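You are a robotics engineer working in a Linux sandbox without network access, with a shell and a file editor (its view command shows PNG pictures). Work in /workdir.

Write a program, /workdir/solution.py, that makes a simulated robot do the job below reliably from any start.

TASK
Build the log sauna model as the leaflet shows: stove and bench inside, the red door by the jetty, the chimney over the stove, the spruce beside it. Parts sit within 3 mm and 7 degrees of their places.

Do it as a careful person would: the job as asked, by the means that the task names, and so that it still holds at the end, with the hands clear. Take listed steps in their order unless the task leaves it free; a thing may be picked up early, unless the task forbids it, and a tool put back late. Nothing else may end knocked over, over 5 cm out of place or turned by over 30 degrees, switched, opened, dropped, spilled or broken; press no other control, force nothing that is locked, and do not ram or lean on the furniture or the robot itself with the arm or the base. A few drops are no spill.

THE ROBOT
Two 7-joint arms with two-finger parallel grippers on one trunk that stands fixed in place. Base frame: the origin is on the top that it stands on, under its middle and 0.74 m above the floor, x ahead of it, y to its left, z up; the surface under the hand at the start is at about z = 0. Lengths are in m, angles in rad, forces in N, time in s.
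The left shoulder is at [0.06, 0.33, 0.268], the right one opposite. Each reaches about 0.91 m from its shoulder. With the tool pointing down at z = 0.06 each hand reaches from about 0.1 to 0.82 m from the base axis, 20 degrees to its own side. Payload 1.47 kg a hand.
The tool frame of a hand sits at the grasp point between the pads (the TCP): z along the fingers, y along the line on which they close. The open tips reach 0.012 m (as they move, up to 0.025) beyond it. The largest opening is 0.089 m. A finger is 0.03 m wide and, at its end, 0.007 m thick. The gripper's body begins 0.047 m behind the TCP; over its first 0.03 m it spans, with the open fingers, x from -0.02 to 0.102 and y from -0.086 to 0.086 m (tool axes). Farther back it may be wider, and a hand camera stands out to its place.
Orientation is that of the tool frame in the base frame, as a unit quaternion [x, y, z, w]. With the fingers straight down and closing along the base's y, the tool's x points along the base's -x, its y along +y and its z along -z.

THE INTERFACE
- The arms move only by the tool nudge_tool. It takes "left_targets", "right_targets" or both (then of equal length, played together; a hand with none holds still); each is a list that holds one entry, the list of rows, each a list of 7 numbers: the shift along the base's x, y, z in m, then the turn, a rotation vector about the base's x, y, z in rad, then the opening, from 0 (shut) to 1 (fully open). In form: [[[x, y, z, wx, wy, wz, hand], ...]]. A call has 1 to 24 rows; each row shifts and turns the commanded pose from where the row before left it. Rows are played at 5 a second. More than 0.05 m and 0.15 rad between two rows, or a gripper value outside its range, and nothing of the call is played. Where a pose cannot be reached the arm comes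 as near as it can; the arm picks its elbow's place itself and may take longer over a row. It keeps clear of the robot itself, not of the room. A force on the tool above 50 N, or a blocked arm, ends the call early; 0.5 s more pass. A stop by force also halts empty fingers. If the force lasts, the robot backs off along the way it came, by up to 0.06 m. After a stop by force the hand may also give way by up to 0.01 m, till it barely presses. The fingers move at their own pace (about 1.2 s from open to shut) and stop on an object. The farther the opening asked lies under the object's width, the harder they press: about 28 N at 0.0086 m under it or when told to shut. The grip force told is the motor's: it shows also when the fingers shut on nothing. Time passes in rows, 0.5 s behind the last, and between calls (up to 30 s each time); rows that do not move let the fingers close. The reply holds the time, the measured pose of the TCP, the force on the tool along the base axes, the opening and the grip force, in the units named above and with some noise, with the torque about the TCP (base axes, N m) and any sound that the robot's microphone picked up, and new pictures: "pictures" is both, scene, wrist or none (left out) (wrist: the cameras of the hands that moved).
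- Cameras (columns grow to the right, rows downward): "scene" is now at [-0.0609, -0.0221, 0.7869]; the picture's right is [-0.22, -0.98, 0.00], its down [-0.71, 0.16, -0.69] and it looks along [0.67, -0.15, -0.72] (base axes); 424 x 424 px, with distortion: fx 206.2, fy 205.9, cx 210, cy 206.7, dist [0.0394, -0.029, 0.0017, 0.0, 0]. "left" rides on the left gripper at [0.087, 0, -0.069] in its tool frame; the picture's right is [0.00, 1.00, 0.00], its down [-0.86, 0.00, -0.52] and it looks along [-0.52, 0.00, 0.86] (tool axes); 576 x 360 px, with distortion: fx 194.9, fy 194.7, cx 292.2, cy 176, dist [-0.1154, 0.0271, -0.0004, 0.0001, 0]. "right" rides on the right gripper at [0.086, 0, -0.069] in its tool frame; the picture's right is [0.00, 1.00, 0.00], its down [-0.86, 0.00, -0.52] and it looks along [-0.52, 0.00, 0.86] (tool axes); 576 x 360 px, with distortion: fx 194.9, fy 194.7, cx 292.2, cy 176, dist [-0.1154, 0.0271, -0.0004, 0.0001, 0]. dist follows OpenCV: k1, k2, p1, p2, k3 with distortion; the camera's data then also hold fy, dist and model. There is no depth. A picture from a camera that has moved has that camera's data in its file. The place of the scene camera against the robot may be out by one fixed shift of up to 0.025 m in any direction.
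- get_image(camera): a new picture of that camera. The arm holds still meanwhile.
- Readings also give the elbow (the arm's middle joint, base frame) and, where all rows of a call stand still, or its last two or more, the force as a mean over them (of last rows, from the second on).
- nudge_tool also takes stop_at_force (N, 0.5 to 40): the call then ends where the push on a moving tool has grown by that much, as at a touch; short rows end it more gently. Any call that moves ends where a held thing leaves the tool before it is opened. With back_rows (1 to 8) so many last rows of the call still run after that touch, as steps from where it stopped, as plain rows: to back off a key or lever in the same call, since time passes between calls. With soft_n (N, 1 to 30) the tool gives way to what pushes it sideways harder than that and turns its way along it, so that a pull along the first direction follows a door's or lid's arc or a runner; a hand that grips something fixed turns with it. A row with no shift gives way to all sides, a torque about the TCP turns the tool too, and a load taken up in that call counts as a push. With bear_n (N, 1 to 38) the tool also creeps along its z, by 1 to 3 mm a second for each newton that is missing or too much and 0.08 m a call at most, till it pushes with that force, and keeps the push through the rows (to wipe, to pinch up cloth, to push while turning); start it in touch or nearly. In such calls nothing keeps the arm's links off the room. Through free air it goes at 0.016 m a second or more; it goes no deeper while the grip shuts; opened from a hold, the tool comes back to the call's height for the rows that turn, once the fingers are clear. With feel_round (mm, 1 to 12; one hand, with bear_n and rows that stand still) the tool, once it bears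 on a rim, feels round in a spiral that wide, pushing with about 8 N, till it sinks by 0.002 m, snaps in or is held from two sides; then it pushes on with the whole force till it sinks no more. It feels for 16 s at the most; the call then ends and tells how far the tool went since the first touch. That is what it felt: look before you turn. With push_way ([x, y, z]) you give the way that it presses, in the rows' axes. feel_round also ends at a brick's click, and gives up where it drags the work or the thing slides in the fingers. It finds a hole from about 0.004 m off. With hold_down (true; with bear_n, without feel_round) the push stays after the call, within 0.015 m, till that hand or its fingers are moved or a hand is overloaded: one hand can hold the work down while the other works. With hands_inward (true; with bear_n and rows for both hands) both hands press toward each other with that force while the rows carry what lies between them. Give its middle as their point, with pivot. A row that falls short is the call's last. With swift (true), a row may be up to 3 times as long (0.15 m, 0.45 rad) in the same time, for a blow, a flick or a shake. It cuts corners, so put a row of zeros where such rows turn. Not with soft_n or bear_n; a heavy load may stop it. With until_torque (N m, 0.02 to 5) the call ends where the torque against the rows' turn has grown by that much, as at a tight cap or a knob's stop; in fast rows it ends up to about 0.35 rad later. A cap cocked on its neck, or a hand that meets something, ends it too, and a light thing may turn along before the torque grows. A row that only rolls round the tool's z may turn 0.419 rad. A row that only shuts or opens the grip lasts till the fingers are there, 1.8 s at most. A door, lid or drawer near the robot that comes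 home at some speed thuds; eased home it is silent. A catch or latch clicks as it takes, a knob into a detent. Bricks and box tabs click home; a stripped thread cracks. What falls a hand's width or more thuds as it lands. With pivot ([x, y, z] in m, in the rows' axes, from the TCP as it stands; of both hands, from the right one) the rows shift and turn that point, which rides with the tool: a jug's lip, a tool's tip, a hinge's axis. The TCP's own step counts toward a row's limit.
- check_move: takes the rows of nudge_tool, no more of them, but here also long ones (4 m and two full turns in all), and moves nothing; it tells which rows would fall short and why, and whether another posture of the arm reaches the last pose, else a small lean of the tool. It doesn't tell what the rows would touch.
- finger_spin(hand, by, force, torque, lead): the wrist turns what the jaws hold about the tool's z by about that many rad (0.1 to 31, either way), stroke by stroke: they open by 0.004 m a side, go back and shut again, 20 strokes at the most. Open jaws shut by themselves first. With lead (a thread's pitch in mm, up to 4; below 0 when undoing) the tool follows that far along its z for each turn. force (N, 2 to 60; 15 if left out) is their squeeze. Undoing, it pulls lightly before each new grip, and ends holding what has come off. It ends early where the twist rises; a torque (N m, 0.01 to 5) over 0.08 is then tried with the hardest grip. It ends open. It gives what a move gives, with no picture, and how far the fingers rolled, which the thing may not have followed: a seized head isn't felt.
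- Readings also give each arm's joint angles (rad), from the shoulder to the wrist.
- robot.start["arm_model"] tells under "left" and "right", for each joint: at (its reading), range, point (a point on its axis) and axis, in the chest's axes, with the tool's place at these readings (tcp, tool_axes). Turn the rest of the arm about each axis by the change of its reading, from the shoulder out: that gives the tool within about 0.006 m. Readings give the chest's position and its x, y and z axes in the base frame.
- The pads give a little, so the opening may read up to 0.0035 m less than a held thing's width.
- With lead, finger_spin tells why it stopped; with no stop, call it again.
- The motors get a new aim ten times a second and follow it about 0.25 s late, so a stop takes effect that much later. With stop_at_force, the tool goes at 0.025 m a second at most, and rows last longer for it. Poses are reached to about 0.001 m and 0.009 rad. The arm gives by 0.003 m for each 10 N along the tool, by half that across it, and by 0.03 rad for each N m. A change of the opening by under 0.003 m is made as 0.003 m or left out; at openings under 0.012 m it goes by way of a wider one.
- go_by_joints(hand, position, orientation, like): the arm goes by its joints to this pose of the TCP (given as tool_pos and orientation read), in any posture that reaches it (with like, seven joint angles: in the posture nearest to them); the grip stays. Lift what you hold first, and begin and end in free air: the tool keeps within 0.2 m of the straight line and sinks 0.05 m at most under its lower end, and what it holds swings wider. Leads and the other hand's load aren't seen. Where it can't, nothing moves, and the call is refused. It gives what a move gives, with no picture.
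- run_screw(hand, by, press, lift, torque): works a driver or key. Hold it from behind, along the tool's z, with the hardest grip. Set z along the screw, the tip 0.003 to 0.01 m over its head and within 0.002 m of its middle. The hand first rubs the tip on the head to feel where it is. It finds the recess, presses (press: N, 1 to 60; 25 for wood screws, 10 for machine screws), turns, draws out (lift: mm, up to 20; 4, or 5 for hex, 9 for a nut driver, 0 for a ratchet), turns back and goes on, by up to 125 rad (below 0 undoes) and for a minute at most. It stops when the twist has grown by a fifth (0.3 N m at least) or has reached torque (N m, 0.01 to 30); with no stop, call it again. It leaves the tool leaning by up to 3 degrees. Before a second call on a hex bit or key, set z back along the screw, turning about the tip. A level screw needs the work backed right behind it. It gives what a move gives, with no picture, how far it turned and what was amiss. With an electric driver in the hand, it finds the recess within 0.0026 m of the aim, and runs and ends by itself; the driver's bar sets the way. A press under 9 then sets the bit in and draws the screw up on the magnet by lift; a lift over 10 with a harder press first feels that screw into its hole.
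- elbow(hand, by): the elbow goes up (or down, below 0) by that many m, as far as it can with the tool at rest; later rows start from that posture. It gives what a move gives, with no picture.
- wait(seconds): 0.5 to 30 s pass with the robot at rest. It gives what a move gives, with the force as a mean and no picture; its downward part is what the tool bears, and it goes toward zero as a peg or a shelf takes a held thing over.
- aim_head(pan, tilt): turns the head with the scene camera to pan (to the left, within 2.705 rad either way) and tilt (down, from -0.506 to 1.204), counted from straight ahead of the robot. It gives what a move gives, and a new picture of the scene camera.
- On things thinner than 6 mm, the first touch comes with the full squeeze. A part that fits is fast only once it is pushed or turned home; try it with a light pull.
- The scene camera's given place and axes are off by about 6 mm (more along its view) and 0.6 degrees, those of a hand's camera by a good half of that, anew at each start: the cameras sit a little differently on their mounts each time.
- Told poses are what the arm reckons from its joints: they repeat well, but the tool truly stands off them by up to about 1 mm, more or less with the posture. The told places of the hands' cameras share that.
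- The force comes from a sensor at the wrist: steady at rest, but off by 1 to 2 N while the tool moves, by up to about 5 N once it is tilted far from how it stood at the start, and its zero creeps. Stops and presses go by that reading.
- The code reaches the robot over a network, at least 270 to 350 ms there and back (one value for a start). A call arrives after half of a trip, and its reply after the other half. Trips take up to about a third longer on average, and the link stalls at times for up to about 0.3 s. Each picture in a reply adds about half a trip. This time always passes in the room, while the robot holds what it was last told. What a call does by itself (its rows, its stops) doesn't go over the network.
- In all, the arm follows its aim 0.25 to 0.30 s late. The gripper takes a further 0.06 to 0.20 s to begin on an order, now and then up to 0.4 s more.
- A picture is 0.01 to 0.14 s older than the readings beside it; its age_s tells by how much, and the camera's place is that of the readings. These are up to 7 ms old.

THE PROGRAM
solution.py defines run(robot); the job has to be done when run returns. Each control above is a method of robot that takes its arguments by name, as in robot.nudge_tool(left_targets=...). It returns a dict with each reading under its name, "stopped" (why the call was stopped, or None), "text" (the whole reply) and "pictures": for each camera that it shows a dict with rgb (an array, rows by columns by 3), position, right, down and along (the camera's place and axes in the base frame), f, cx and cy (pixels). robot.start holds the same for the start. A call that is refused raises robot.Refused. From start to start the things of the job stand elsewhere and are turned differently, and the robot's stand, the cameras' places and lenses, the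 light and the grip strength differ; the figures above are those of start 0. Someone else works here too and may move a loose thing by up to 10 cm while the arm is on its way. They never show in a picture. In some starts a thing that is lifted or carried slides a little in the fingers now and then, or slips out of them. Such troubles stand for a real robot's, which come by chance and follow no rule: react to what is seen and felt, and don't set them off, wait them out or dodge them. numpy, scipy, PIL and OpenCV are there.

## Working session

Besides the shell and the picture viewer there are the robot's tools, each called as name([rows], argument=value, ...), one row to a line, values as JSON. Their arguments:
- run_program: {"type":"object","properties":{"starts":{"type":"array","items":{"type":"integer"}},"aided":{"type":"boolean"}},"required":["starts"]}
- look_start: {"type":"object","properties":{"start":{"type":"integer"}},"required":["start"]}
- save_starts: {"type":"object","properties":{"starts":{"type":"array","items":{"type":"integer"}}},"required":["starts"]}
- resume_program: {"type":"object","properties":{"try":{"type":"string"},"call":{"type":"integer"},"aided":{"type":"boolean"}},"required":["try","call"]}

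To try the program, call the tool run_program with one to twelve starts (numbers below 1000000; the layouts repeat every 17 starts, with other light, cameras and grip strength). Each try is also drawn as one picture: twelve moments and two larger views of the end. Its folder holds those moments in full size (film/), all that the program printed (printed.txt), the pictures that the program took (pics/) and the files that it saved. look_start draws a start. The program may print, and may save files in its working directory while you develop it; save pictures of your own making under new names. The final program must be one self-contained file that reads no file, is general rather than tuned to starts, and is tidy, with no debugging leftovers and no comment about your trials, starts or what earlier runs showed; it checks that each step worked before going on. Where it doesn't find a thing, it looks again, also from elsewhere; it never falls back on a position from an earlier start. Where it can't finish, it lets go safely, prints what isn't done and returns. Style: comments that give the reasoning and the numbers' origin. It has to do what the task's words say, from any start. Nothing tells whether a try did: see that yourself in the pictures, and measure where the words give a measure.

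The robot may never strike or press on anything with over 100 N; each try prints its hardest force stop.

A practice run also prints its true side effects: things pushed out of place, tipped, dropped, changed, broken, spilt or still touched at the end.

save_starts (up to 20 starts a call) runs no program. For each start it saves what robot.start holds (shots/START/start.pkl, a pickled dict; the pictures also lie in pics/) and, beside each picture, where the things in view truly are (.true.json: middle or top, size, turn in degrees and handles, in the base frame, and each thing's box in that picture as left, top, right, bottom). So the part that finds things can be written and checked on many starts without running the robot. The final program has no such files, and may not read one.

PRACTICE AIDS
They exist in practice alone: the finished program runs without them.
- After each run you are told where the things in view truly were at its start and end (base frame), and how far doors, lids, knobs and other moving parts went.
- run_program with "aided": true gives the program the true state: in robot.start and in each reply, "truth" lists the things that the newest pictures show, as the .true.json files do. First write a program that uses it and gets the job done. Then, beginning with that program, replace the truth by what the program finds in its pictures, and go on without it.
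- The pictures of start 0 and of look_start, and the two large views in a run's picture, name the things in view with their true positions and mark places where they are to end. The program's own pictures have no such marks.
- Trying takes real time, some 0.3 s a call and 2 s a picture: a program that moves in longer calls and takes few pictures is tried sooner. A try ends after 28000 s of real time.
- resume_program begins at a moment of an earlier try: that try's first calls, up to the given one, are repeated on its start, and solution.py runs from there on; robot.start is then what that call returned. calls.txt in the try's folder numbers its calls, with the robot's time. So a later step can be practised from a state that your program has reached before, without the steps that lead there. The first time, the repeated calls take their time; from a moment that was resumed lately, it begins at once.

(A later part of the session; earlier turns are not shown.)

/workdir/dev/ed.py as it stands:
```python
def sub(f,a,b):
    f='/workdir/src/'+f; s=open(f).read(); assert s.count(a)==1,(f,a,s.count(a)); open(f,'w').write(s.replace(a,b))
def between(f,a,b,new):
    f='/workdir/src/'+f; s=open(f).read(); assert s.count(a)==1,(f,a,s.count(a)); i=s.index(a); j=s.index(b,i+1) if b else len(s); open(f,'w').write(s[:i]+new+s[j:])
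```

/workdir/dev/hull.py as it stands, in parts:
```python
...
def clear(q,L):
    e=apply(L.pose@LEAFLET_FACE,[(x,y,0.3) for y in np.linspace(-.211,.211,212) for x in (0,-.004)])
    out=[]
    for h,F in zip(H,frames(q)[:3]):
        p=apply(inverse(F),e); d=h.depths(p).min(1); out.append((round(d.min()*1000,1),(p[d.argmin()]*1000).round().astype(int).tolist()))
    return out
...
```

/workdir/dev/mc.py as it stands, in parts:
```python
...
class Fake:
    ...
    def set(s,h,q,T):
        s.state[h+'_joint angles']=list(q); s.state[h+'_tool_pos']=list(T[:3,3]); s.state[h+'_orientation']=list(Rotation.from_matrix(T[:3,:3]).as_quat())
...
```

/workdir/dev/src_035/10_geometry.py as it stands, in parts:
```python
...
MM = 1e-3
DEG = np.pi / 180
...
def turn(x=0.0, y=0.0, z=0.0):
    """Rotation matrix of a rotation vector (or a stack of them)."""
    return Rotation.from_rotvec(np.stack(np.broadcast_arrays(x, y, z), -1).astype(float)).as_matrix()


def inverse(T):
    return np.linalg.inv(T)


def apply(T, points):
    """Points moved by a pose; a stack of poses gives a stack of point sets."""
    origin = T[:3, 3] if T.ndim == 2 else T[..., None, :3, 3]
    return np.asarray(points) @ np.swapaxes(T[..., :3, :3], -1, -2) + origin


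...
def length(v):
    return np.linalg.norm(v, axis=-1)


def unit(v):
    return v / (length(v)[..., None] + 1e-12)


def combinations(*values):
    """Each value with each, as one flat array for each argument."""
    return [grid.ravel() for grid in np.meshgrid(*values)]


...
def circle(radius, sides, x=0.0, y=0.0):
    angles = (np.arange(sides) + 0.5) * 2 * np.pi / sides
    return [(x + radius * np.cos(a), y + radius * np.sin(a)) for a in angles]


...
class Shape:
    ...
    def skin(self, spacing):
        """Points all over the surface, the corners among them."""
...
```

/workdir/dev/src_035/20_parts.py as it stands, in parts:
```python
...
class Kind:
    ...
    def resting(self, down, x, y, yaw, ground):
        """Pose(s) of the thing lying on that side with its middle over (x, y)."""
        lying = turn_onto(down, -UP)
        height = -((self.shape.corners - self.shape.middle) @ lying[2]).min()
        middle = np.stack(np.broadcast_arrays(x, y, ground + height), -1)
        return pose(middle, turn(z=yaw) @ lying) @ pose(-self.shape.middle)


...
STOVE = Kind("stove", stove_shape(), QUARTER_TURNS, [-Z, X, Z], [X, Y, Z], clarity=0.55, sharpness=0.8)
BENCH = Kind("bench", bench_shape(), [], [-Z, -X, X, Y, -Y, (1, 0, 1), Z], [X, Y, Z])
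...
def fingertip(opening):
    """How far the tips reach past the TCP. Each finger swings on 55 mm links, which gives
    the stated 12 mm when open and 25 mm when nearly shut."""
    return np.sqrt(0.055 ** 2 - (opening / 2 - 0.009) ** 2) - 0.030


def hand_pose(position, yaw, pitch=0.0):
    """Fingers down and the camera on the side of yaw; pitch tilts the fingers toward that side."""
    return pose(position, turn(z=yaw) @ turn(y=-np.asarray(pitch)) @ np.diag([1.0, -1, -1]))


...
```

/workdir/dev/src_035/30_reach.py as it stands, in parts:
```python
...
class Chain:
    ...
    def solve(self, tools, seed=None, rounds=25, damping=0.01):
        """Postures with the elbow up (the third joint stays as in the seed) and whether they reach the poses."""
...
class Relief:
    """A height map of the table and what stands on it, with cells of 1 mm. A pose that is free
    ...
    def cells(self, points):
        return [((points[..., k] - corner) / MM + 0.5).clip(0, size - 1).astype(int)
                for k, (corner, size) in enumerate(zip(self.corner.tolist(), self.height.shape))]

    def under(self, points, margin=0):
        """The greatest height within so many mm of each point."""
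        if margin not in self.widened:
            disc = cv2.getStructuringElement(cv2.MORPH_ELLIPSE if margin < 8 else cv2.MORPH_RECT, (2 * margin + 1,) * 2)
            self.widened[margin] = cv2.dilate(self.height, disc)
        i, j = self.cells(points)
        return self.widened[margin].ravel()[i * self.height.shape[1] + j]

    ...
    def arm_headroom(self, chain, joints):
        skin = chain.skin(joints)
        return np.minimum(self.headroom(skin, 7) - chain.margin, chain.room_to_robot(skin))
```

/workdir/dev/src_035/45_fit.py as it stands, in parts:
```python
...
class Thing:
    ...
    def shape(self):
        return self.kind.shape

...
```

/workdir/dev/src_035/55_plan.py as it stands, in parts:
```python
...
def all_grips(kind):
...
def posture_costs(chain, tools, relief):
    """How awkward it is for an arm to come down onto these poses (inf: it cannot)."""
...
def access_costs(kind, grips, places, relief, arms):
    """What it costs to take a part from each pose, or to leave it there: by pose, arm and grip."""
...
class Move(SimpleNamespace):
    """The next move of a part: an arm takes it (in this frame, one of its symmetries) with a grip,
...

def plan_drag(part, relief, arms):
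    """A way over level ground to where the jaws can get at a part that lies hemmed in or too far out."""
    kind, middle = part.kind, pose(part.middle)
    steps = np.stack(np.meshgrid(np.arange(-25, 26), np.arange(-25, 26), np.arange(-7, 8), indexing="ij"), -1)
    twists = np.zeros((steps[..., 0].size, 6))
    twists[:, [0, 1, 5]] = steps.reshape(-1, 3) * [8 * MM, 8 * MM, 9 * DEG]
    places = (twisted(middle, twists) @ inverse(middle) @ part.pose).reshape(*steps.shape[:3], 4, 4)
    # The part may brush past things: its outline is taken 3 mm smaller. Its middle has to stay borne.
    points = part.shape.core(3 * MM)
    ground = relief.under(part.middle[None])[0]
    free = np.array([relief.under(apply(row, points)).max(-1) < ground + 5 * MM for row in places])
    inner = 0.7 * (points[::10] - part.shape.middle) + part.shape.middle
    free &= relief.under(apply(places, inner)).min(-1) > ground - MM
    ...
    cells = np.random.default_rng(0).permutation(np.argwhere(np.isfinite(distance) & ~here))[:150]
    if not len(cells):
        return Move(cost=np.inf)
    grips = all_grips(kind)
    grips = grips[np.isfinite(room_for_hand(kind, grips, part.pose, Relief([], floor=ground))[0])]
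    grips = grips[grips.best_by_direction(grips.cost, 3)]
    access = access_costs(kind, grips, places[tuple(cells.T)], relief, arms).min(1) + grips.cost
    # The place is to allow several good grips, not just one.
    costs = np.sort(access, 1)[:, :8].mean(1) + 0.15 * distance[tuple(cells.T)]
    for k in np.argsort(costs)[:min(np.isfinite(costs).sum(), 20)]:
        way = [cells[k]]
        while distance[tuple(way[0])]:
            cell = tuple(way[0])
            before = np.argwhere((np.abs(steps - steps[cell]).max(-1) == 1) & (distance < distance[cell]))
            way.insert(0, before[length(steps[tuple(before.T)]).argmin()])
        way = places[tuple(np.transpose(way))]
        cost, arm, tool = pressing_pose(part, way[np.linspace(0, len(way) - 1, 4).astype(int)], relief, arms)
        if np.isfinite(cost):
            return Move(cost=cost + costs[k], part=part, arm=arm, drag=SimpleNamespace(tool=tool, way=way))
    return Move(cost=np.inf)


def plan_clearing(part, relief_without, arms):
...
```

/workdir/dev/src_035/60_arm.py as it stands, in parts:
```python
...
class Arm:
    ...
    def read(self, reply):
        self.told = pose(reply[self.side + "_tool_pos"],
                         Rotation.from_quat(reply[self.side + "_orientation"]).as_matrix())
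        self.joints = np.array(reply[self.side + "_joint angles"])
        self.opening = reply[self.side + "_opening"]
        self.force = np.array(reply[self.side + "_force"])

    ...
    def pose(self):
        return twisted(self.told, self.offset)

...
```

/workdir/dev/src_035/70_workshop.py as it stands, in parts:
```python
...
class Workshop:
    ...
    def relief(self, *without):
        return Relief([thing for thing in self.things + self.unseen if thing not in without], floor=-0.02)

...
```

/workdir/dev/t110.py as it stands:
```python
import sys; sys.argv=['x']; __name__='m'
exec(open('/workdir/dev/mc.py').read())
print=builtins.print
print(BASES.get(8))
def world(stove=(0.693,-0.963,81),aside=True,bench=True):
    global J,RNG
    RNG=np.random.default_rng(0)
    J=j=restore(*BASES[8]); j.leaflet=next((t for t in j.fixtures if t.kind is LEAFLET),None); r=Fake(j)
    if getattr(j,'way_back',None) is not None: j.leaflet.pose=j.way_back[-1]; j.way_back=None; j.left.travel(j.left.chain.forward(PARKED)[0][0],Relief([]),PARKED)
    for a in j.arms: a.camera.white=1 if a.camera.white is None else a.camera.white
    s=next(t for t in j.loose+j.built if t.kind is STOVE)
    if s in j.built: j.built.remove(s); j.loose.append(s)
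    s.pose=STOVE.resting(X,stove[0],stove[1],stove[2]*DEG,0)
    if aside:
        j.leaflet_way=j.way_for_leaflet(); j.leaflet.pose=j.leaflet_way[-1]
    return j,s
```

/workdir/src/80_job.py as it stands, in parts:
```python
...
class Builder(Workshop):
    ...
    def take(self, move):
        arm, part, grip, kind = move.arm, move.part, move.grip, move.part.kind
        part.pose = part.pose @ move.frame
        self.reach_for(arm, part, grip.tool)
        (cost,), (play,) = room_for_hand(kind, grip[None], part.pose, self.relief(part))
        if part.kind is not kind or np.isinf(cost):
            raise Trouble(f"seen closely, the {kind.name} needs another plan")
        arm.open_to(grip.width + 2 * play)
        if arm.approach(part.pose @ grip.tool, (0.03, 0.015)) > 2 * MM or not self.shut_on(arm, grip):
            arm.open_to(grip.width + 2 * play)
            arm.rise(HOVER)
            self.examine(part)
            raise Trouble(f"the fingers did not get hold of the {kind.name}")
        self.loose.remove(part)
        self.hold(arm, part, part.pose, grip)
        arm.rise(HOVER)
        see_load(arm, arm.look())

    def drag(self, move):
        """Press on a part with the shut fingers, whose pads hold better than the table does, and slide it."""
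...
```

```bash
cd /workdir && cat > dev/t110d.py <<'E'
exec(open('/workdir/dev/t110.py').read())
j,s=world()
j.loose=[t for t in j.loose if t.kind is not BENCH]
ch=j.right.chain; rel=j.relief(s); g=all_grips(STOVE); rng=np.random.default_rng(1)
for r in (0.85,0.86,0.87,0.88,0.89,0.895):
    row=[]
    for k in range(4):
        a=(-45+rng.uniform(-2,0))*DEG; p=ch.shoulder[:2]+r*np.array([np.cos(a),np.sin(a)])
        s.pose=STOVE.resting(X if k<3 else -Z,*p,rng.uniform(0,7),0)
        c=access_costs(STOVE,g,s.pose[None],rel,[j.right]).min()
        t=time.time(); d=plan_drag(s,rel,[j.right]).cost
        row.append(f'{c:5.1f}/{d:5.1f} ({time.time()-t:.0f}s)')
    print(r,row,flush=True)
E
time OMP_NUM_THREADS=1 python dev/t110d.py; cat src/60_arm.py
```

```text
('024_start42', 81)
0.85 ['  1.7/ 10.2 (2s)', '  1.8/  8.0 (2s)', '  inf/  8.5 (1s)', '  3.1/  8.2 (1s)']
0.86 ['  2.5/  8.6 (1s)', '  2.0/ 10.8 (1s)', '  3.4/  8.8 (1s)', '  inf/  9.0 (1s)']
0.87 ['  inf/  inf (2s)', '  2.5/ 10.8 (2s)', '  1.9/  inf (1s)', '  2.0/ 10.4 (1s)']
0.88 ['  3.0/ 10.2 (1s)', '  3.2/  inf (1s)', '  2.5/ 10.6 (1s)', '  2.3/  8.8 (1s)']
0.89 ['  2.4/  inf (2s)', '  inf/  inf (2s)', '  inf/  inf (1s)', '  3.7/  inf (1s)']
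0.895 ['  inf/  inf (1s)', '  inf/  inf (1s)', '  inf/  inf (2s)', '  inf/  inf (1s)']
# ---------------------------------------------------------------------------
# Moving an arm
# ---------------------------------------------------------------------------

TRAVEL_HEIGHT = 0.085   # above the tallest loose part, wherever someone may have put it

# For either arm: the hand high up and far out to its own side, and the shoulder's bulge away from the leaflet.
PARKED = np.array([[0.0, -0.05, -1.0, 1.77, 0.0, 1.44, 0.0]])

# With a load, go_by_joints refuses ways on which the arm's agility falls under about 0.023. Such a way is
# bowed: its middle lies farther out or farther in, where the shoulder is not straight.
LEAST_AGILITY = 0.027
BOWS = np.outer((0, 1, -1), [0, 0.35, 0, -0.6, 0, 0, 0])
# Where the links would meet something on every such way: the upper arm leans back, or its bulge swings to either side.
DODGES = np.array([[swing, lean, -swing, 0, 0, 0, 0] for lean in (0, -0.35) for swing in (0, 0.5, -0.5)])[1:]


class Arm:
    def __init__(self, robot, side):
        self.robot, self.side = robot, side
        self.chain = Chain(robot.start, side)
        self.camera = Camera(robot.start["pictures"][side])
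        self.offset = np.zeros(6)       # from the told tool pose to the one that the last picture implies
        self.asked_opening = FULL_OPENING
        self.load = None                # the Thing in the fingers; its pose is then in the tool's frame
        self.parked = self.calibrated = False
        self.read(robot.start)

    def read(self, reply):
        self.told = pose(reply[self.side + "_tool_pos"],
                         Rotation.from_quat(reply[self.side + "_orientation"]).as_matrix())
        self.joints = np.array(reply[self.side + "_joint angles"])
        self.opening = reply[self.side + "_opening"]
        self.force = np.array(reply[self.side + "_force"])

    @property
    def pose(self):
        return twisted(self.told, self.offset)

    @property
    def reluctance(self):
        """The cost of waking this arm: the other one has to be parked for it."""
        return 1.5 * self.parked + 1.5 * (not self.calibrated)

    @property
    def empty(self):
        """Whether fingers that are told to shut have met each other. No part is thinner than 8 mm."""
        return self.opening < 3 * MM

    def call(self, control, **arguments):
        try:
            reply = getattr(self.robot, control)(**arguments)
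        except self.robot.Refused as refusal:
            raise Refusal(f"the robot refused a move: {refusal}") from refusal
        self.read(reply)
        if "blocked" in (reply["stopped"] or ""):
            self.chain.shun(self.joints)
            self.chain.margin += 5 * MM * ("near the" not in reply["stopped"])
            raise Trouble(reply["stopped"])
        if self.load and self.empty:
            raise Trouble(f"the {self.load.kind.name} has slipped out of the fingers")
        return reply

    def play(self, twists, **options):
        rows = [[*map(float, twist), min(1.0, self.asked_opening / FULL_OPENING)] for twist in twists]
        return self.call("nudge_tool", **{self.side + "_targets": [rows]}, **options)

    def slide(self, *goals, step=0.025, touch=None):
        """Go in straight lines. With touch (N) stop where the tool meets something, and tell if it did."""
        rows = []
        for twist in twist_between(np.array([self.pose, *goals[:-1]]), np.array(goals)):
            count = int(max(length(twist[:3]) / step, length(twist[3:]) / 0.1)) + 1
            rows += [twist / count] * count
        # A last row at rest lets the arm catch up with its aim before it is read.
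        rows.append(np.zeros(6))
        for first in range(0, len(rows), 24):
            stopped = self.play(rows[first:first + 24], **({"stop_at_force": touch} if touch else {}))["stopped"]
            if stopped and not touch:
                raise Trouble(stopped)
            if stopped:
                return True
        return False

    def rise(self, height):
        self.slide(shifted(self.pose, height * UP), step=0.01)

    def approach(self, goal, stops, way=UP, beyond=0.0, touch=4):
        """Come to the goal (or so far beyond it) from that way, till a touch. The course is set right at each
        of the stops, since the arm misses by up to a millimetre. Tell how far short of the goal the tool ends."""
        for distance in (*stops, -beyond):
            # A stop takes effect 0.25 s late, and each mm more presses with 2 N: so the last stretch goes slowly.
            if self.slide(shifted(goal, distance * way), step=(5 if distance > 0 else 2.5) * MM, touch=touch):
                break
        return (self.pose - goal)[:3, 3] @ way

    def open_to(self, opening):
        opening = float(np.clip(opening, 0, FULL_OPENING))
        if opening != self.asked_opening:
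            self.asked_opening = opening
            self.play([np.zeros(6)])

    def look(self):
        picture = self.play([np.zeros(6)], pictures="wrist")["pictures"][self.side]
        view = View(self.camera, picture, self.opening)
        self.offset = twist_between(self.told, view.tool)
        return view

    def outline(self):
        """Points on the hand and on what it holds, in the tool's frame."""
        points = np.vstack(hand_points(self.opening))
        return np.vstack([points, apply(self.load.pose, self.load.shape.skin(8 * MM))]) if self.load else points

    def end_above(self, tool, posture, level, relief):
        """The poses from this one up to where a way begins or ends, at that level or above, and the posture there
        (None: there are none). The wrist is drawn in till the elbow is well bent, since go_by_joints goes astray at
        the end of the reach. If the cabin stands in that line, the hand leans in over it, or passes beside it."""
        chain, inward = self.chain, unit((self.chain.shoulder - tool[:3, 3]) * [1, 1, 0])
        rise, across = np.r_[0, 0, max(level - tool[2, 3], 0), 0, 0, 0], np.cross(UP, inward)
        # Each of these brings the wrist 15 mm nearer to the shoulder.
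        draws = [np.r_[0.015 * (inward + aside * across), 0, 0, 0] for aside in (0, 1, -1)]
        draws.insert(1, np.r_[0, 0, 0, 0.06 * across])
        for first, draw in itertools.product((0, 0.03, 0.06), draws):
            tools = twisted(tool, np.vstack([np.minimum(rise, first), rise + np.outer(np.arange(8), draw)]))
            postures = chain.solve(tools, np.tile(posture, (len(tools), 1)))[0]
            good = (gap(chain.forward(postures)[0], tools)[0] < 2 * MM) & (np.abs(postures - posture).max(1) < 1.2)
            good &= np.minimum(postures - chain.low, chain.high - postures).min(1) > -0.28
            ends = 1 + np.flatnonzero(good[1:] & (postures[1:, 3] > 0.92))
            if len(ends) and (not first or (good[0] and postures[0, 3] > chain.low[3])):
                path = np.array([tool, tools[0], tools[ends[0]]])
                room = relief.headroom(apply(np.concatenate(np.linspace(path[:-1], path[1:], 8)), self.outline()), 5)
                if room.min() > min(room[0], 0.015) - MM:
                    return path[np.r_[True, (path[1:] != path[:-1]).any((1, 2))]], postures[ends[0]]

    def least_heights(self, tools, relief):
        """How low these poses may lie on a way. 20 mm are kept all round: the robot's own path differs a little."""
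        hand = apply(tools, self.outline())
        return tools[:, 2, 3] - np.minimum(relief.headroom(hand, 20) - 20 * MM, hand[..., 2].min(-1) - TRAVEL_HEIGHT)

    def kept_low(self, way, level, relief):
        """The way drawn tight like a string over this level and over what stands in it. A way that is straight in
        the joints sags, so its ends would have to lie high; and the higher a part falls, the farther it bounces."""
        tools = self.chain.forward(way)[0]
        tools[1:-1, 2, 3] = np.maximum(self.least_heights(tools[1:-1], relief) + 5 * MM, level)
        heights, (first, last, at) = tools[:, 2, 3], np.ogrid[:len(way), :len(way), :len(way)]
        chords = heights[first] + (heights[last] - heights[first]) * (at - first) / np.maximum(last - first, 1)
        tools[:, 2, 3] = np.where((first <= at) & (at <= last), chords, 0).max((0, 1))
        # Few and damped rounds keep a wrist that is nearly straight from swinging round.
        return self.chain.solve(tools, way, rounds=4, damping=0.05)[0]

    def ways_to(self, goal, planned, relief, bows, leeway):
        """Clear ways by the joints, lowest first, each as the poses that lead up to its two ends and its postures.
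        Links that stand too near to something already may come nearer by the leeway while they leave it."""
        start_room = relief.arm_headroom(self.chain, self.joints[None])[0]
        least = self.least_heights(np.array([self.pose, goal]), relief) + 5 * MM
        for level in np.arange(least.min(), 0.45, 0.025):
            start = self.end_above(self.pose, self.joints, max(level, least[0]), relief)
            end = self.end_above(goal, planned, max(level, least[1]), relief)
            for bow in bows if start and end else ():
                plain = np.linspace(start[1], end[1], 40) + np.outer(np.sin(np.linspace(0, np.pi, 40)), bow)
                for way in [self.kept_low(plain, level, relief), plain] if self.load else [plain]:
                    tools, room = self.chain.forward(way)[0], relief.arm_headroom(self.chain, way)
                    if ((room + leeway * np.cumprod(room < 0)).min() > min(start_room, 0) - 5 * MM
                            and way[:, 3].min() > 0.85 and (tools[:, 2, 3] > self.least_heights(tools, relief)).all()):
                        yield (start[0], end[0]), way
                if bows is BOWS and (not self.load or self.chain.agility(plain).min() > LEAST_AGILITY):
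                    break

    def way_to(self, goal, relief, like, choice):
        """The best clear way, or the next best by so many places."""
        planned, reached = self.chain.solve(goal[None], like)
        if reached[0] and relief.arm_headroom(self.chain, planned)[0] > -5 * MM:
            for bows, leeway in ((BOWS, 0), (DODGES, 0), (BOWS, 0.05), (DODGES, 0.05)):
                good, poor = [], []
                for ends, way in self.ways_to(goal, planned[0], relief, bows, leeway):
                    (poor if self.load and self.chain.agility(way).min() < LEAST_AGILITY else good).append((ends, way))
                    if len(good) > choice:
                        break
                if good + poor:
                    return (good + poor)[choice % len(good + poor)]
        self.chain.shun(planned)
        raise Trouble("there is no clear way for the arm")

    def legs(self, way):
        """Postures that cut a way into legs on which the tool and the joints go nearly evenly. Where the direct
        way swings wide or tilts a load to and fro, go_by_joints would pick a way of its own."""
        tools, first = self.chain.forward(way)[0], 0
        while first < len(way) - 1:
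            for last in range(len(way) - 1, first, -1):
                leg, count = slice(first, last + 1), last - first + 1
                even = twisted(tools[first], np.linspace(0, twist_between(tools[first], tools[last]), count))
                distances, angles = gap(even, tools[leg])
                cut = gap(self.chain.forward(np.linspace(way[first], way[last], count))[0], tools[leg])
                if (distances.max() < 0.09 and (angles.max() < 0.08 or not self.load)
                        and max(cut[0] + 0.1 * cut[1]) < 0.012):
                    break
            yield way[last], tools[last]
            first = last

    def follow(self, way, rows_too):
        """Go along a way leg by leg, and tell whether the robot has kept to it."""
        # Near the trunk a rise by rows may have fallen short of the way's start.
        catch_up = [(way[0], self.chain.forward(way[:1])[0][0])]
        for joints, tool in catch_up * int(gap(self.pose, catch_up[0][1])[0] > 0.015) + list(self.legs(way)):
            try:
                stopped = self.call("go_by_joints", hand=self.side, position=tool[:3, 3].tolist(), like=joints.tolist(),
                                    orientation=Rotation.from_matrix(tool[:3, :3]).as_quat().tolist())["stopped"]
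            except Refusal:
                print("   refused leg", self.joints.round(2), joints.round(2))  # DEBUG
                # Rows get through where the robot finds no way by the joints, but they let the elbow drift.
                if not rows_too:
                    return False
                stopped = self.slide(tool, step=0.04)
            if stopped:
                raise Trouble(stopped)
            if np.abs(self.joints - joints).max() > 0.6 or gap(self.pose, tool)[0] > 0.015:
                print("   strayed", self.joints.round(2), joints.round(2))  # DEBUG
                return False
        return True

    def travel(self, goal, relief, like=None):
        """Rise, go by the joints and come down. If the robot refuses a way or strays from it, take another."""
        for attempt in range(4):
            (from_start, from_goal), way = self.way_to(goal, relief, like, attempt)
            self.parked = False
            for tool in from_start[1:]:
                self.slide(tool)
            if self.follow(way, rows_too=attempt > 1):
                break
        else:
            self.chain.shun(way[-1])
            raise Trouble("the robot does not take the arm where it should go")
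        for tool in from_goal[-2::-1]:
            if self.slide(tool, step=0.01, touch=8):
                raise Trouble("the hand met something on its way down")

    def park(self, relief):
        if not self.parked:
            self.travel(self.chain.forward(PARKED)[0][0], relief, PARKED)
            self.parked = True


real	0m37.182s
user	0m34.793s
sys	0m2.095s
```

```bash
cd /workdir && cat > dev/t110e.py <<'E'
exec(open('/workdir/dev/t110.py').read())
j,s=world()
j.loose=[t for t in j.loose if t.kind is not BENCH]
arm=j.right; ch=arm.chain; relief=j.relief(s)
for r in (0.87,0.88,0.89,0.895):
  for a in (-45.,-47):
    a*=DEG; p=ch.shoulder[:2]+r*np.array([np.cos(a),np.sin(a)])
    s.pose=STOVE.resting(X,*p,81*DEG,0)
    part=s; alone, centre = Relief([part]), apply(part.pose, part.shape.balance)
    spots = centre + MM * np.array([(0, 0, 0)] + [(*p, 0) for r in (5, 9) for p in circle(r, 8)])
    spots[:, 2] = alone.under(spots)
    spots = spots[spots[:, 2] > spots[:, 2].max() - MM]
    spot, yaw, pitch = combinations(np.arange(len(spots)), np.arange(24) * 15 * DEG, np.arange(-6, 7) * 10 * DEG)
    tools = hand_pose(spots[spot], yaw, pitch) @ pose(np.outer(np.sign(pitch), 0.016 * X) - fingertip(0) * Z)
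    near=length(apply(tools, [[0, 0, -0.22]])[:, 0] - ch.shoulder)<0.78
    tools,yaw,pitch=tools[near],yaw[near],pitch[near]
    q,ok=ch.solve(tools); q2,ok2=ch.solve(tools,rounds=150)
    print(r,round(a/DEG),len(tools),'reach',ok.sum(),ok2.sum(),'finite',np.isfinite(posture_costs(ch,tools,relief)).sum(), sorted(set(zip((yaw[ok2]/DEG).round().tolist(),(pitch[ok2]/DEG).round().tolist()))))
    i=np.flatnonzero(ok2)
    if len(i):
      h=relief.arm_headroom(ch,q2[i])
      for k in np.argsort(-h)[:2]:
        sk=ch.skin(q2[i[[k]]])[0]; w=(sk[:,2]-relief.under(sk,7)).argmin()
        print('    yaw',round(yaw[i[k]]/DEG),'pitch',round(pitch[i[k]]/DEG),q2[i[k]],'room',round(h[k]*1000),sk[w])
print(apply(s.pose,s.shape.balance)-s.middle)
E
time OMP_NUM_THREADS=1 python dev/t110e.py
```

```text
('024_start42', 81)
0.87 -45 832 reach 176 176 finite 172 [(105.0, -60.0), (120.0, -50.0), (135.0, -60.0), (135.0, -50.0), (150.0, -60.0), (150.0, -50.0), (165.0, -60.0), (285.0, 60.0), (300.0, 50.0), (315.0, 50.0), (315.0, 60.0), (330.0, 50.0), (330.0, 60.0), (345.0, 60.0)]
    yaw 315 pitch 50 [-0.569  1.419 -0.441  0.735  0.944  0.212 -0.507] room 66 [ 0.555 -0.881  0.138]
    yaw 135 pitch -50 [-0.568  1.419 -0.441  0.736  0.944  0.212  2.635] room 66 [ 0.555 -0.88   0.138]
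0.87 -47 828 reach 173 173 finite 156 [(105.0, -60.0), (105.0, -50.0), (120.0, -50.0), (135.0, -60.0), (135.0, -50.0), (150.0, -60.0), (150.0, -50.0), (165.0, -60.0), (285.0, 50.0), (285.0, 60.0), (300.0, 50.0), (315.0, 50.0), (315.0, 60.0), (330.0, 50.0), (330.0, 60.0), (345.0, 60.0)]
    yaw 300 pitch 50 [-0.604  1.355 -0.427  0.875  0.176  0.129  0.36 ] room 66 [ 0.528 -0.714  0.097]
    yaw 135 pitch -50 [-0.587  1.414 -0.469  0.742  1.075  0.236  2.511] room 62 [ 0.534 -0.894  0.134]
0.88 -45 728 reach 43 43 finite 41 [(120.0, -60.0), (120.0, -50.0), (135.0, -60.0), (135.0, -50.0), (150.0, -60.0), (300.0, 50.0), (300.0, 60.0), (315.0, 50.0), (315.0, 60.0), (330.0, 60.0)]
    yaw 135 pitch -50 [-0.586  1.444 -0.443  0.687  0.897  0.228  2.683] room 55 [ 0.212 -0.569  0.268]
    yaw 315 pitch 50 [-0.586  1.444 -0.443  0.687  0.897  0.228 -0.459] room 55 [ 0.212 -0.569  0.268]
0.88 -47 726 reach 59 61 finite 43 [(105.0, -60.0), (120.0, -60.0), (120.0, -50.0), (135.0, -60.0), (135.0, -50.0), (150.0, -60.0), (285.0, 60.0), (300.0, 50.0), (300.0, 60.0), (315.0, 50.0), (315.0, 60.0), (330.0, 60.0)]
    yaw 315 pitch 50 [-0.618  1.452 -0.474  0.67   1.019  0.26  -0.571] room 44 [ 0.204 -0.575  0.269]
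    yaw 135 pitch -50 [-0.617  1.452 -0.474  0.671  1.019  0.259  2.57 ] room 44 [ 0.204 -0.574  0.269]
0.89 -45 632 reach 0 0 finite 0 []
0.89 -47 616 reach 8 8 finite 0 [(120.0, -60.0), (300.0, 60.0)]
    yaw 300 pitch 60 [-0.709  1.468 -0.412  0.667 -0.665  0.048  1.163] room -3 [ 0.188 -0.498  0.265]
    yaw 120 pitch -60 [-0.709  1.468 -0.412  0.666 -0.665  0.049 -1.979] room -3 [ 0.188 -0.498  0.265]
0.895 -45 572 reach 0 0 finite 0 []
0.895 -47 564 reach 0 0 finite 0 []
[-0.    -0.002 -0.   ]
real	0m7.048s
user	0m6.871s
sys	0m0.125s
```

```bash
cd /workdir && for f in runs/0{19,2?,3?}_start*/printed.txt; do n=$(grep -h "did not show where\|did not get hold" $f | sed 's/Trying again, since the //; s/ did not show where it had been seen./(show)/; s/fingers did not get hold of the /(hold)/' | tr '\n' ' '); s=${f#*start}; s=${s%%/*}; echo "${f:5:3} $s L$((s%17)): $n"; done | awk 'length($0)>0' | cut -c1-110 | paste - - | column -t -s$'\t' | head -40; grep -l -i "drag" runs/*/log.txt | head -20
```

```text
runs/013_start29/log.txt
runs/019_start29/log.txt
runs/020_start35/log.txt
runs/020_start46/log.txt
runs/021_start38/log.txt
runs/024_start44/log.txt
runs/025_start44/log.txt
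runs/027_start51/log.txt
runs/027_start55/log.txt
runs/028_start60/log.txt
runs/028_start61/log.txt
runs/028_start64/log.txtbash: column: command not found
```

```bash
cd /workdir && for f in runs/0{19,2?,3?}_start*/printed.txt; do n=$(grep -h "did not show where\|did not get hold" $f | sed 's/.*since the //; s/ did not show where it had been seen.*/(show)/; s/fingers did not get hold of the /(hold)/' | tr '\n' ' '); s=${f#*start}; s=${s%%/*}; echo -n "$s/L$((s%17)):${n:0:50}; "; done; echo; grep -i "drag" runs/*/log.txt | cut -c1-200 | head -20
```

```text
22/L5:stove(show) long log(show) long log(show) long log; 29/L12:stove(show) stove(show) short log(show) roof(show); 33/L16:door log(show) long log(show) long log(show) long ; 35/L1:stove(show) short log(show) short log(show) ; 39/L5:; 43/L9:; 46/L12:(hold)stove. bench(show) (hold)short log. (hold)sh; 34/L0:; 36/L2:stove(show) ; 37/L3:; 38/L4:(hold)short log. ; 40/L6:; 41/L7:; 36/L2:; 36/L2:; 42/L8:; 44/L10:; 45/L11:; 47/L13:; 48/L14:; 49/L15:; 44/L10:; 48/L14:(hold)short log. ; 50/L16:; 56/L5:stove(show) ; 59/L8:; 66/L15:; 51/L0:; 51/L0:chimney(show) ; 52/L1:stove(show) ; 54/L3:(hold)long log. ; 55/L4:; 57/L6:; 67/L16:bench(show) ; 60/L9:; 61/L10:; 62/L11:(hold)long log. ; 64/L13:; 65/L14:stove(show) (hold)door log. chimney(show) ; 68/L0:long log(show) ; 100/L15:; 101/L16:; 102/L0:; 103/L1:; 104/L2:short log(show) ; 105/L3:; 106/L4:; 112/L10:; 114/L12:; 116/L14:; 117/L15:; 121/L2:stove(show) ; 116/L14:; 107/L5:; 108/L6:; 109/L7:door log(show) ; 110/L8:stove(show) ; 111/L9:stove(show) (hold)bench. ; 133/L14:; 
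runs/013_start29/log.txt:[45 206s]    drag right short log [712, -727, 7] yaw 76 tilt 90 s0.73 20 to short log [720, -663, 7] yaw 103 tilt 90 s0.00
runs/013_start29/log.txt:[65 266s]    drag right short log [712, -727, 7] yaw 76 tilt 90 s0.73 20 to short log [720, -695, 7] yaw 103 tilt 90 s0.00
runs/013_start29/log.txt:[86 328s]    drag right short log [712, -727, 7] yaw 76 tilt 90 s0.72 20 to short log [720, -687, 7] yaw 112 tilt 90 s0.00
runs/013_start29/log.txt:[108 389s]    drag right short log [712, -727, 7] yaw 76 tilt 90 s0.73 20 to short log [720, -671, 7] yaw 112 tilt 90 s0.00
runs/019_start29/log.txt:[130 620s]    drag right stove [716, -897, 11] yaw -154 tilt 90 s0.65 50 to stove [732, -769, 11] yaw 179 tilt 90 s0.00
runs/019_start29/log.txt:[397 1565s]    drag right short log [712, -727, 6] yaw 76 tilt 90 s0.68 20 to short log [728, -679, 6] yaw 103 tilt 90 s0.00
runs/019_start29/log.txt:[408 1610s]    drag right short log [713, -707, 7] yaw 76 tilt 90 s0.71 20 to short log [721, -683, 7] yaw 103 tilt 90 s0.00
runs/020_start35/log.txt:[422 1356s]    drag right short log [463, 50, 9] yaw 179 tilt 0 s0.79 20 to short log [487, 26, 9] yaw -163 tilt 0 s0.00
runs/020_start46/log.txt:[83 425s]    drag right stove [713, -897, 11] yaw -174 tilt 90 s0.60 50 to stove [673, -833, 11] yaw 150 tilt 90 s0.00
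runs/020_start46/log.txt:[384 1369s]    drag right short log [709, -727, 7] yaw 76 tilt 90 s0.68 20 to short log [677, -679, 7] yaw 103 tilt 90 s0.00
runs/020_start46/log.txt:[589 2041s]    drag right short log [689, -689, 7] yaw 91 tilt 90 s0.71 10 to short log [713, -673, 7] yaw 91 tilt 90 s0.00
runs/021_start38/log.txt:[85 402s]    drag right stove [665, -946, 11] yaw 113 tilt 90 s0.54 50 to stove [569, -954, 11] yaw 122 tilt 90 s0.00
runs/021_start38/log.txt:[108 466s]    drag right stove [569, -953, 11] yaw -157 tilt 90 s0.67 30 to stove [561, -961, 11] yaw -166 tilt 90 s0.00
runs/024_start44/log.txt:[80 392s]    drag right stove [703, -904, 9] yaw -156 tilt 90 s0.36 50 to stove [719, -784, 9] yaw 141 tilt 90 s0.00
runs/025_start44/log.txt:[81 386s]    drag right stove [703, -904, 10] yaw -159 tilt 90 s0.37 50 to stove [719, -784, 10] yaw 138 tilt 90 s0.00
runs/027_start51/log.txt:[325 1330s]    drag right door log [495, -166, 39] yaw 96 tilt 64 s0.45 0 to door log [495, -166, 39] yaw 96 tilt 64 s0.00
runs/027_start55/log.txt:[84 476s]    drag right stove [669, -947, 11] yaw 144 tilt 90 s0.67 50 to stove [605, -955, 11] yaw 162 tilt 90 s0.00
runs/028_start60/log.txt:[116 565s]    drag right stove [673, -143, 32] yaw -163 tilt 90 s0.53 0 to stove [657, -127, 32] yaw 179 tilt 90 s0.00
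runs/028_start61/log.txt:[81 477s]    drag right stove [703, -903, 10] yaw -143 tilt 90 s0.50 50 to stove [727, -791, 10] yaw 163 tilt 90 s0.00
runs/028_start64/log.txt:[283 1006s]    drag right door log [529, -140, 55] yaw 93 tilt 94 s0.48 0 to door log [529, -140, 55] yaw 93 tilt 94 s0.00
```

```bash
cd /workdir && cp -r src dev/src_036pre && cat > /tmp/e.py <<'E'
exec(open('/workdir/dev/ed.py').read())
sub('55_plan.py','''    spots = centre + MM * np.array([(0, 0, 0)] + [(*p, 0) for r in (5, 9) for p in circle(r, 8)])
    spots[:, 2] = alone.under(spots)
    spots = spots[spots[:, 2] > spots[:, 2].max() - MM]
    spot, yaw, pitch = combinations(np.arange(len(spots)), np.arange(24) * 15 * DEG, np.arange(-6, 7) * 10 * DEG)
    # A slanted hand bears on an edge of its tips.
    tools = hand_pose(spots[spot], yaw, pitch) @ pose(np.outer(np.sign(pitch), 0.016 * X) - fingertip(0) * Z)
    tools, choices = inverse(part.pose) @ tools, []
    for arm in arms:
        costs = arm.reluctance + length((spots[spot] - centre)[:, :2]) / (5 * MM)
''','''    offsets = MM * np.array([(0, 0, 0)] + [(*p, 0) for r in (5, 9, 12) for p in circle(r, 8)])
    spots, choices = centre + offsets @ turn(z=heading_of(part)).T, []
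    spots[:, 2] = alone.under(spots)
    spots = spots[spots[:, 2] > spots[:, 2].max() - MM]
    for arm in arms:
        # The farthest spots are reached only with the hand in line with the arm, within a few degrees.
        x, y, _ = centre - arm.chain.shoulder
        yaws = np.arctan2(y, x) + np.r_[0:360:15, -10, -5, 5, 10] * DEG
        spot, yaw, pitch = combinations(np.arange(len(spots)), yaws, np.r_[-60:70:10, 55] * DEG)
        # A slanted hand bears on an edge of its tips.
        tools = hand_pose(spots[spot], yaw, pitch) @ pose(np.outer(np.sign(pitch), 0.016 * X) - fingertip(0) * Z)
        tools = inverse(part.pose) @ tools
        costs = arm.reluctance + length((spots[spot] - centre)[:, :2]) / (5 * MM)
''')
sub('55_plan.py','''    offsets = MM * np.array([(0, 0, 0)] + [(*p, 0) for r in (5, 9, 12) for p in circle(r, 8)])
    spots, choices = centre + offsets @ turn(z=heading_of(part)).T, []
    spots[:, 2] = alone.under(spots)
    spots = spots[spots[:, 2] > spots[:, 2].max() - MM]
''','''    spots = centre + MM * np.array([(0, 0, 0)] + [(*p, 0) for r in (5, 9, 12) for p in circle(r, 8)])
    spots[:, 2] = alone.under(spots)
    spots, choices = spots[spots[:, 2] > spots[:, 2].max() - MM], []
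''')
sub('55_plan.py','''def plan_drag(part, relief, arms):
    """A way over level ground to where the jaws can get at a part that lies hemmed in or too far out."""
    kind, middle = part.kind, pose(part.middle)
    steps = np.stack(np.meshgrid(np.arange(-25, 26), np.arange(-25, 26), np.arange(-7, 8), indexing="ij"), -1)
''','''def plan_drag(part, relief, arms, turns=7):
    """A way over level ground to where the jaws can get at a part that lies hemmed in or too far out.
    It goes in steps of 8 mm, and turns the part by up to so many steps of 9 degrees."""
    kind, middle = part.kind, pose(part.middle)
    steps = np.stack(np.mgrid[-25:26, -25:26, -turns:turns + 1], -1)
''')
sub('55_plan.py','''            return Move(cost=cost + costs[k], part=part, arm=arm, drag=SimpleNamespace(tool=tool, way=way))
    return Move(cost=np.inf)
''','''            return Move(cost=cost + costs[k], part=part, arm=arm, drag=SimpleNamespace(tool=tool, way=way))
    # At the end of its reach the hand cannot turn.
    return plan_drag(part, relief, arms, 0) if turns else Move(cost=np.inf)
''')
E
python /tmp/e.py && cat > dev/t110d.py <<'E'
exec(open('/workdir/dev/t110.py').read())
j,s=world()
ch=j.right.chain; rel=j.relief(s); g=all_grips(STOVE); rng=np.random.default_rng(1)
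def go():
        c=access_costs(STOVE,g,s.pose[None],rel,[j.right]).min()
        t=time.time(); m=plan_drag(s,rel,j.arms); d=m.cost
        return f'{c:5.1f}/{d:5.1f} ({time.time()-t:.0f}s)',m
txt,m=go(); print(txt)
if m.drag: 
    T=s.pose@m.drag.tool; print(T, ch.solve(T[None]), m.drag.way[[0,1,2,-1],:3,3])
for r in (0.87,0.88,0.89,0.895,0.9):
    row=[]
    for k in range(4):
        a=(-45+rng.uniform(-2,0))*DEG; p=ch.shoulder[:2]+r*np.array([np.cos(a),np.sin(a)])
        s.pose=STOVE.resting(X if k<3 else -Z,*p,rng.uniform(0,7),0)
        row.append(go()[0])
    print(r,row,flush=True)
E
time OMP_NUM_THREADS=1 python dev/t110d.py
```

```text
('024_start42', 81)
  inf/  inf (2s)
0.87 ['  3.7/ 11.4 (2s)', '  3.5/ 11.3 (2s)', '  inf/  inf (5s)', '  inf/  8.7 (1s)']
0.88 ['  inf/  inf (2s)', '  inf/ 11.2 (3s)', '  3.6/  inf (2s)', '  inf/ 10.8 (1s)']
0.89 ['  inf/ 11.5 (3s)', '  inf/ 12.3 (2s)', '  inf/  inf (2s)', '  2.6/  9.8 (1s)']
0.895 ['  inf/ 13.1 (2s)', '  inf/  inf (3s)', '  inf/  inf (2s)', '  4.1/  inf (2s)']
0.9 ['  inf/  inf (2s)', '  inf/  inf (2s)', '  inf/  inf (3s)', '  inf/  inf (2s)']
real	0m47.625s
user	0m43.451s
sys	0m3.944s
```

```bash
cd /workdir && cat > dev/t110f.py <<'E'
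exec(open('/workdir/dev/t110.py').read())
j,s=world()
j.loose=[t for t in j.loose if t.kind is not BENCH]
ch=j.right.chain; rel=j.relief(s); g=all_grips(STOVE); rng=np.random.default_rng(1)
_pp=pressing_pose; calls=[]
def pressing_pose(part,places,relief,arms):
    r=_pp(part,places,relief,arms); calls.append((places[-1],r[0])); return r
def go():
        calls.clear()
        c=access_costs(STOVE,g,s.pose[None],rel,[j.right]).min()
        t=time.time(); m=plan_drag(s,rel,j.arms); d=m.cost
        return f'{c:5.1f}/{d:5.1f} here {_pp(s,s.pose[None],rel,[j.right])[0]:.1f} tried {len(calls)}',m
txt,m=go(); print(txt)
if m.drag: 
    T=s.pose@m.drag.tool; print(T, ch.solve(T[None]), m.drag.way[[0,1,2,-1],:3,3])
for r in (0.87,0.88,0.89,0.895):
    row=[]
    for k in range(4):
        a=(-45+rng.uniform(-2,0))*DEG; p=ch.shoulder[:2]+r*np.array([np.cos(a),np.sin(a)])
        s.pose=STOVE.resting(X if k<3 else -Z,*p,rng.uniform(0,7),0)
        row.append(go()[0])
    print(r,row,flush=True)
E
time OMP_NUM_THREADS=1 python dev/t110f.py
```

```text
('024_start42', 81)
  inf/  inf here 7.2 tried 2
0.87 ['  2.2/ 11.4 here 2.3 tried 1', '  2.0/ 11.3 here 2.3 tried 1', '  inf/ 10.1 here 2.6 tried 3', '  inf/  7.9 here 2.9 tried 1']
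0.88 ['  inf/  inf here 3.4 tried 0', '  inf/ 10.9 here 3.5 tried 1', '  3.6/  9.1 here 3.2 tried 1', '  inf/ 10.8 here 3.6 tried 2']
0.89 ['  inf/ 10.9 here 5.9 tried 2', '  inf/ 12.2 here 5.9 tried 1', '  3.6/ 12.9 here 5.5 tried 1', '  2.3/  9.4 here 4.6 tried 1']
0.895 ['  inf/ 12.4 here 6.0 tried 1', '  inf/  inf here 8.4 tried 3', '  inf/  inf here 7.8 tried 3', '  4.1/  inf here inf tried 4']
real	0m45.261s
user	0m40.728s
sys	0m4.516s
```

```bash
cd /workdir && cat > /tmp/e.py <<'E'
exec(open('/workdir/dev/ed.py').read())
sub('55_plan.py','''    costs = np.sort(access, 1)[:, :8].mean(1) + 0.15 * distance[tuple(cells.T)]
''','''    costs = np.sort(access, 1)[:, :8].mean(1)
    # Failing that, a part at the end of the reach is drawn in by 30 mm or more, from where it can be turned.
    shoulder = min((arm.chain.shoulder for arm in arms), key=lambda point: length(point - part.middle))
    reach = length((apply(places, part.shape.middle) - shoulder)[..., :2])
    if not turns and reach[here] > 0.85:
        costs = np.minimum(costs, np.where(reach[tuple(cells.T)] < reach[here] - 0.03, 10, np.inf))
    costs += 0.15 * distance[tuple(cells.T)]
''')
E
python /tmp/e.py && time OMP_NUM_THREADS=1 python dev/t110f.py; grep -n "^def apply" -A6 src/10_geometry.py
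```

```text
('024_start42', 81)
46:def apply(T, points):
47-    """Points moved by a pose; a stack of poses gives a stack of point sets."""
48-    origin = T[:3, 3] if T.ndim == 2 else T[..., None, :3, 3]
49-    return np.asarray(points) @ np.swapaxes(T[..., :3, :3], -1, -2) + origin
50-
51-
52-def shifted(T, shift):Traceback (most recent call last):
  File "/workdir/dev/t110f.py", line 13, in <module>
    txt,m=go(); print(txt)
          ~~^^
  File "/workdir/dev/t110f.py", line 11, in go
    t=time.time(); m=plan_drag(s,rel,j.arms); d=m.cost
                     ~~~~~~~~~^^^^^^^^^^^^^^
  File "/workdir/src/55_plan.py", line 292, in plan_drag
    reach = length((apply(places, part.shape.middle) - shoulder)[..., :2])
                    ~~~~~^^^^^^^^^^^^^^^^^^^^^^^^^^^
  File "/workdir/src/10_geometry.py", line 49, in apply
    return np.asarray(points) @ np.swapaxes(T[..., :3, :3], -1, -2) + origin
           ~~~~~~~~~~~~~~~~~~~~~~~~~~~~~~~~~~~~~~~~~~~~~~~~~~~~~~~~~^~~~~~~~
ValueError: operands could not be broadcast together with shapes (51,51,15,3) (51,51,15,1,3) 

real	0m2.098s
user	0m1.992s
sys	0m0.104s
```

```bash
cd /workdir && cat > /tmp/e.py <<'E'
exec(open('/workdir/dev/ed.py').read())
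between('55_plan.py','    # Failing that, a part at the end','    costs += 0.15','''    # Failing that, a part at the end of the reach is drawn in by 30 mm or more, to where the hand can turn it.
    inward = min((arm.chain.shoulder - part.middle for arm in arms), key=length)[:2]
    if not turns and length(inward) > 0.85:
        drawn_in = steps[tuple(cells.T)][:, :2] @ unit(inward) * 8 * MM > 0.03
        costs = np.minimum(costs, np.where(drawn_in, 10, np.inf))
''')
E
cat dev/ed.py; python /tmp/e.py; sed -n '/^def plan_drag/,/^def plan_clearing/p' src/55_plan.py | tail -32;  time OMP_NUM_THREADS=1 python dev/t110f.py
```

```text
def sub(f,a,b):
    f='/workdir/src/'+f; s=open(f).read(); assert s.count(a)==1,(f,a,s.count(a)); open(f,'w').write(s.replace(a,b))
def between(f,a,b,new):
    f='/workdir/src/'+f; s=open(f).read(); assert s.count(a)==1,(f,a,s.count(a)); i=s.index(a); j=s.index(b,i+1) if b else len(s); open(f,'w').write(s[:i]+new+s[j:])
    for _ in range(45):
        distance = np.where(free | here, np.minimum(distance, minimum_filter(distance, 3) + 1), np.inf)
    cells = np.random.default_rng(0).permutation(np.argwhere(np.isfinite(distance) & ~here))[:150]
    if not len(cells):
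        return Move(cost=np.inf)
    grips = all_grips(kind)
    grips = grips[np.isfinite(room_for_hand(kind, grips, part.pose, Relief([], floor=ground))[0])]
    grips = grips[grips.best_by_direction(grips.cost, 3)]
    access = access_costs(kind, grips, places[tuple(cells.T)], relief, arms).min(1) + grips.cost
    # The place is to allow several good grips, not just one.
    costs = np.sort(access, 1)[:, :8].mean(1)
    # Failing that, a part at the end of the reach is drawn in by 30 mm or more, to where the hand can turn it.
    inward = min((arm.chain.shoulder - part.middle for arm in arms), key=length)[:2]
    if not turns and length(inward) > 0.85:
        drawn_in = steps[tuple(cells.T)][:, :2] @ unit(inward) * 8 * MM > 0.03
        costs = np.minimum(costs, np.where(drawn_in, 10, np.inf))
    costs += 0.15 * distance[tuple(cells.T)]
    for k in np.argsort(costs)[:min(np.isfinite(costs).sum(), 20)]:
        way = [cells[k]]
        while distance[tuple(way[0])]:
            cell = tuple(way[0])
            before = np.argwhere((np.abs(steps - steps[cell]).max(-1) == 1) & (distance < distance[cell]))
            way.insert(0, before[length(steps[tuple(before.T)]).argmin()])
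        way = places[tuple(np.transpose(way))]
        cost, arm, tool = pressing_pose(part, way[np.linspace(0, len(way) - 1, 4).astype(int)], relief, arms)
        if np.isfinite(cost):
            return Move(cost=cost + costs[k], part=part, arm=arm, drag=SimpleNamespace(tool=tool, way=way))
    # At the end of its reach the hand cannot turn.
    return plan_drag(part, relief, arms, 0) if turns else Move(cost=np.inf)


def plan_clearing(part, relief_without, arms):
('024_start42', 81)
  inf/  inf here 7.2 tried 20
0.87 ['  2.2/ 11.4 here 2.3 tried 1', '  2.0/ 11.3 here 2.3 tried 1', '  inf/ 10.1 here 2.6 tried 3', '  inf/  7.9 here 2.9 tried 1']
0.88 ['  inf/ 13.9 here 3.4 tried 1', '  inf/ 10.9 here 3.5 tried 1', '  3.6/  9.1 here 3.2 tried 1', '  inf/ 10.8 here 3.6 tried 2']
0.89 ['  inf/ 10.9 here 5.9 tried 2', '  inf/ 12.2 here 5.9 tried 1', '  3.6/ 12.9 here 5.5 tried 1', '  2.3/  9.4 here 4.6 tried 1']
0.895 ['  inf/ 12.4 here 6.0 tried 1', '  inf/ 17.2 here 8.4 tried 4', '  inf/ 17.5 here 7.8 tried 17', '  4.1/  inf here inf tried 24']
real	1m9.230s
user	1m1.083s
sys	0m7.948s
```

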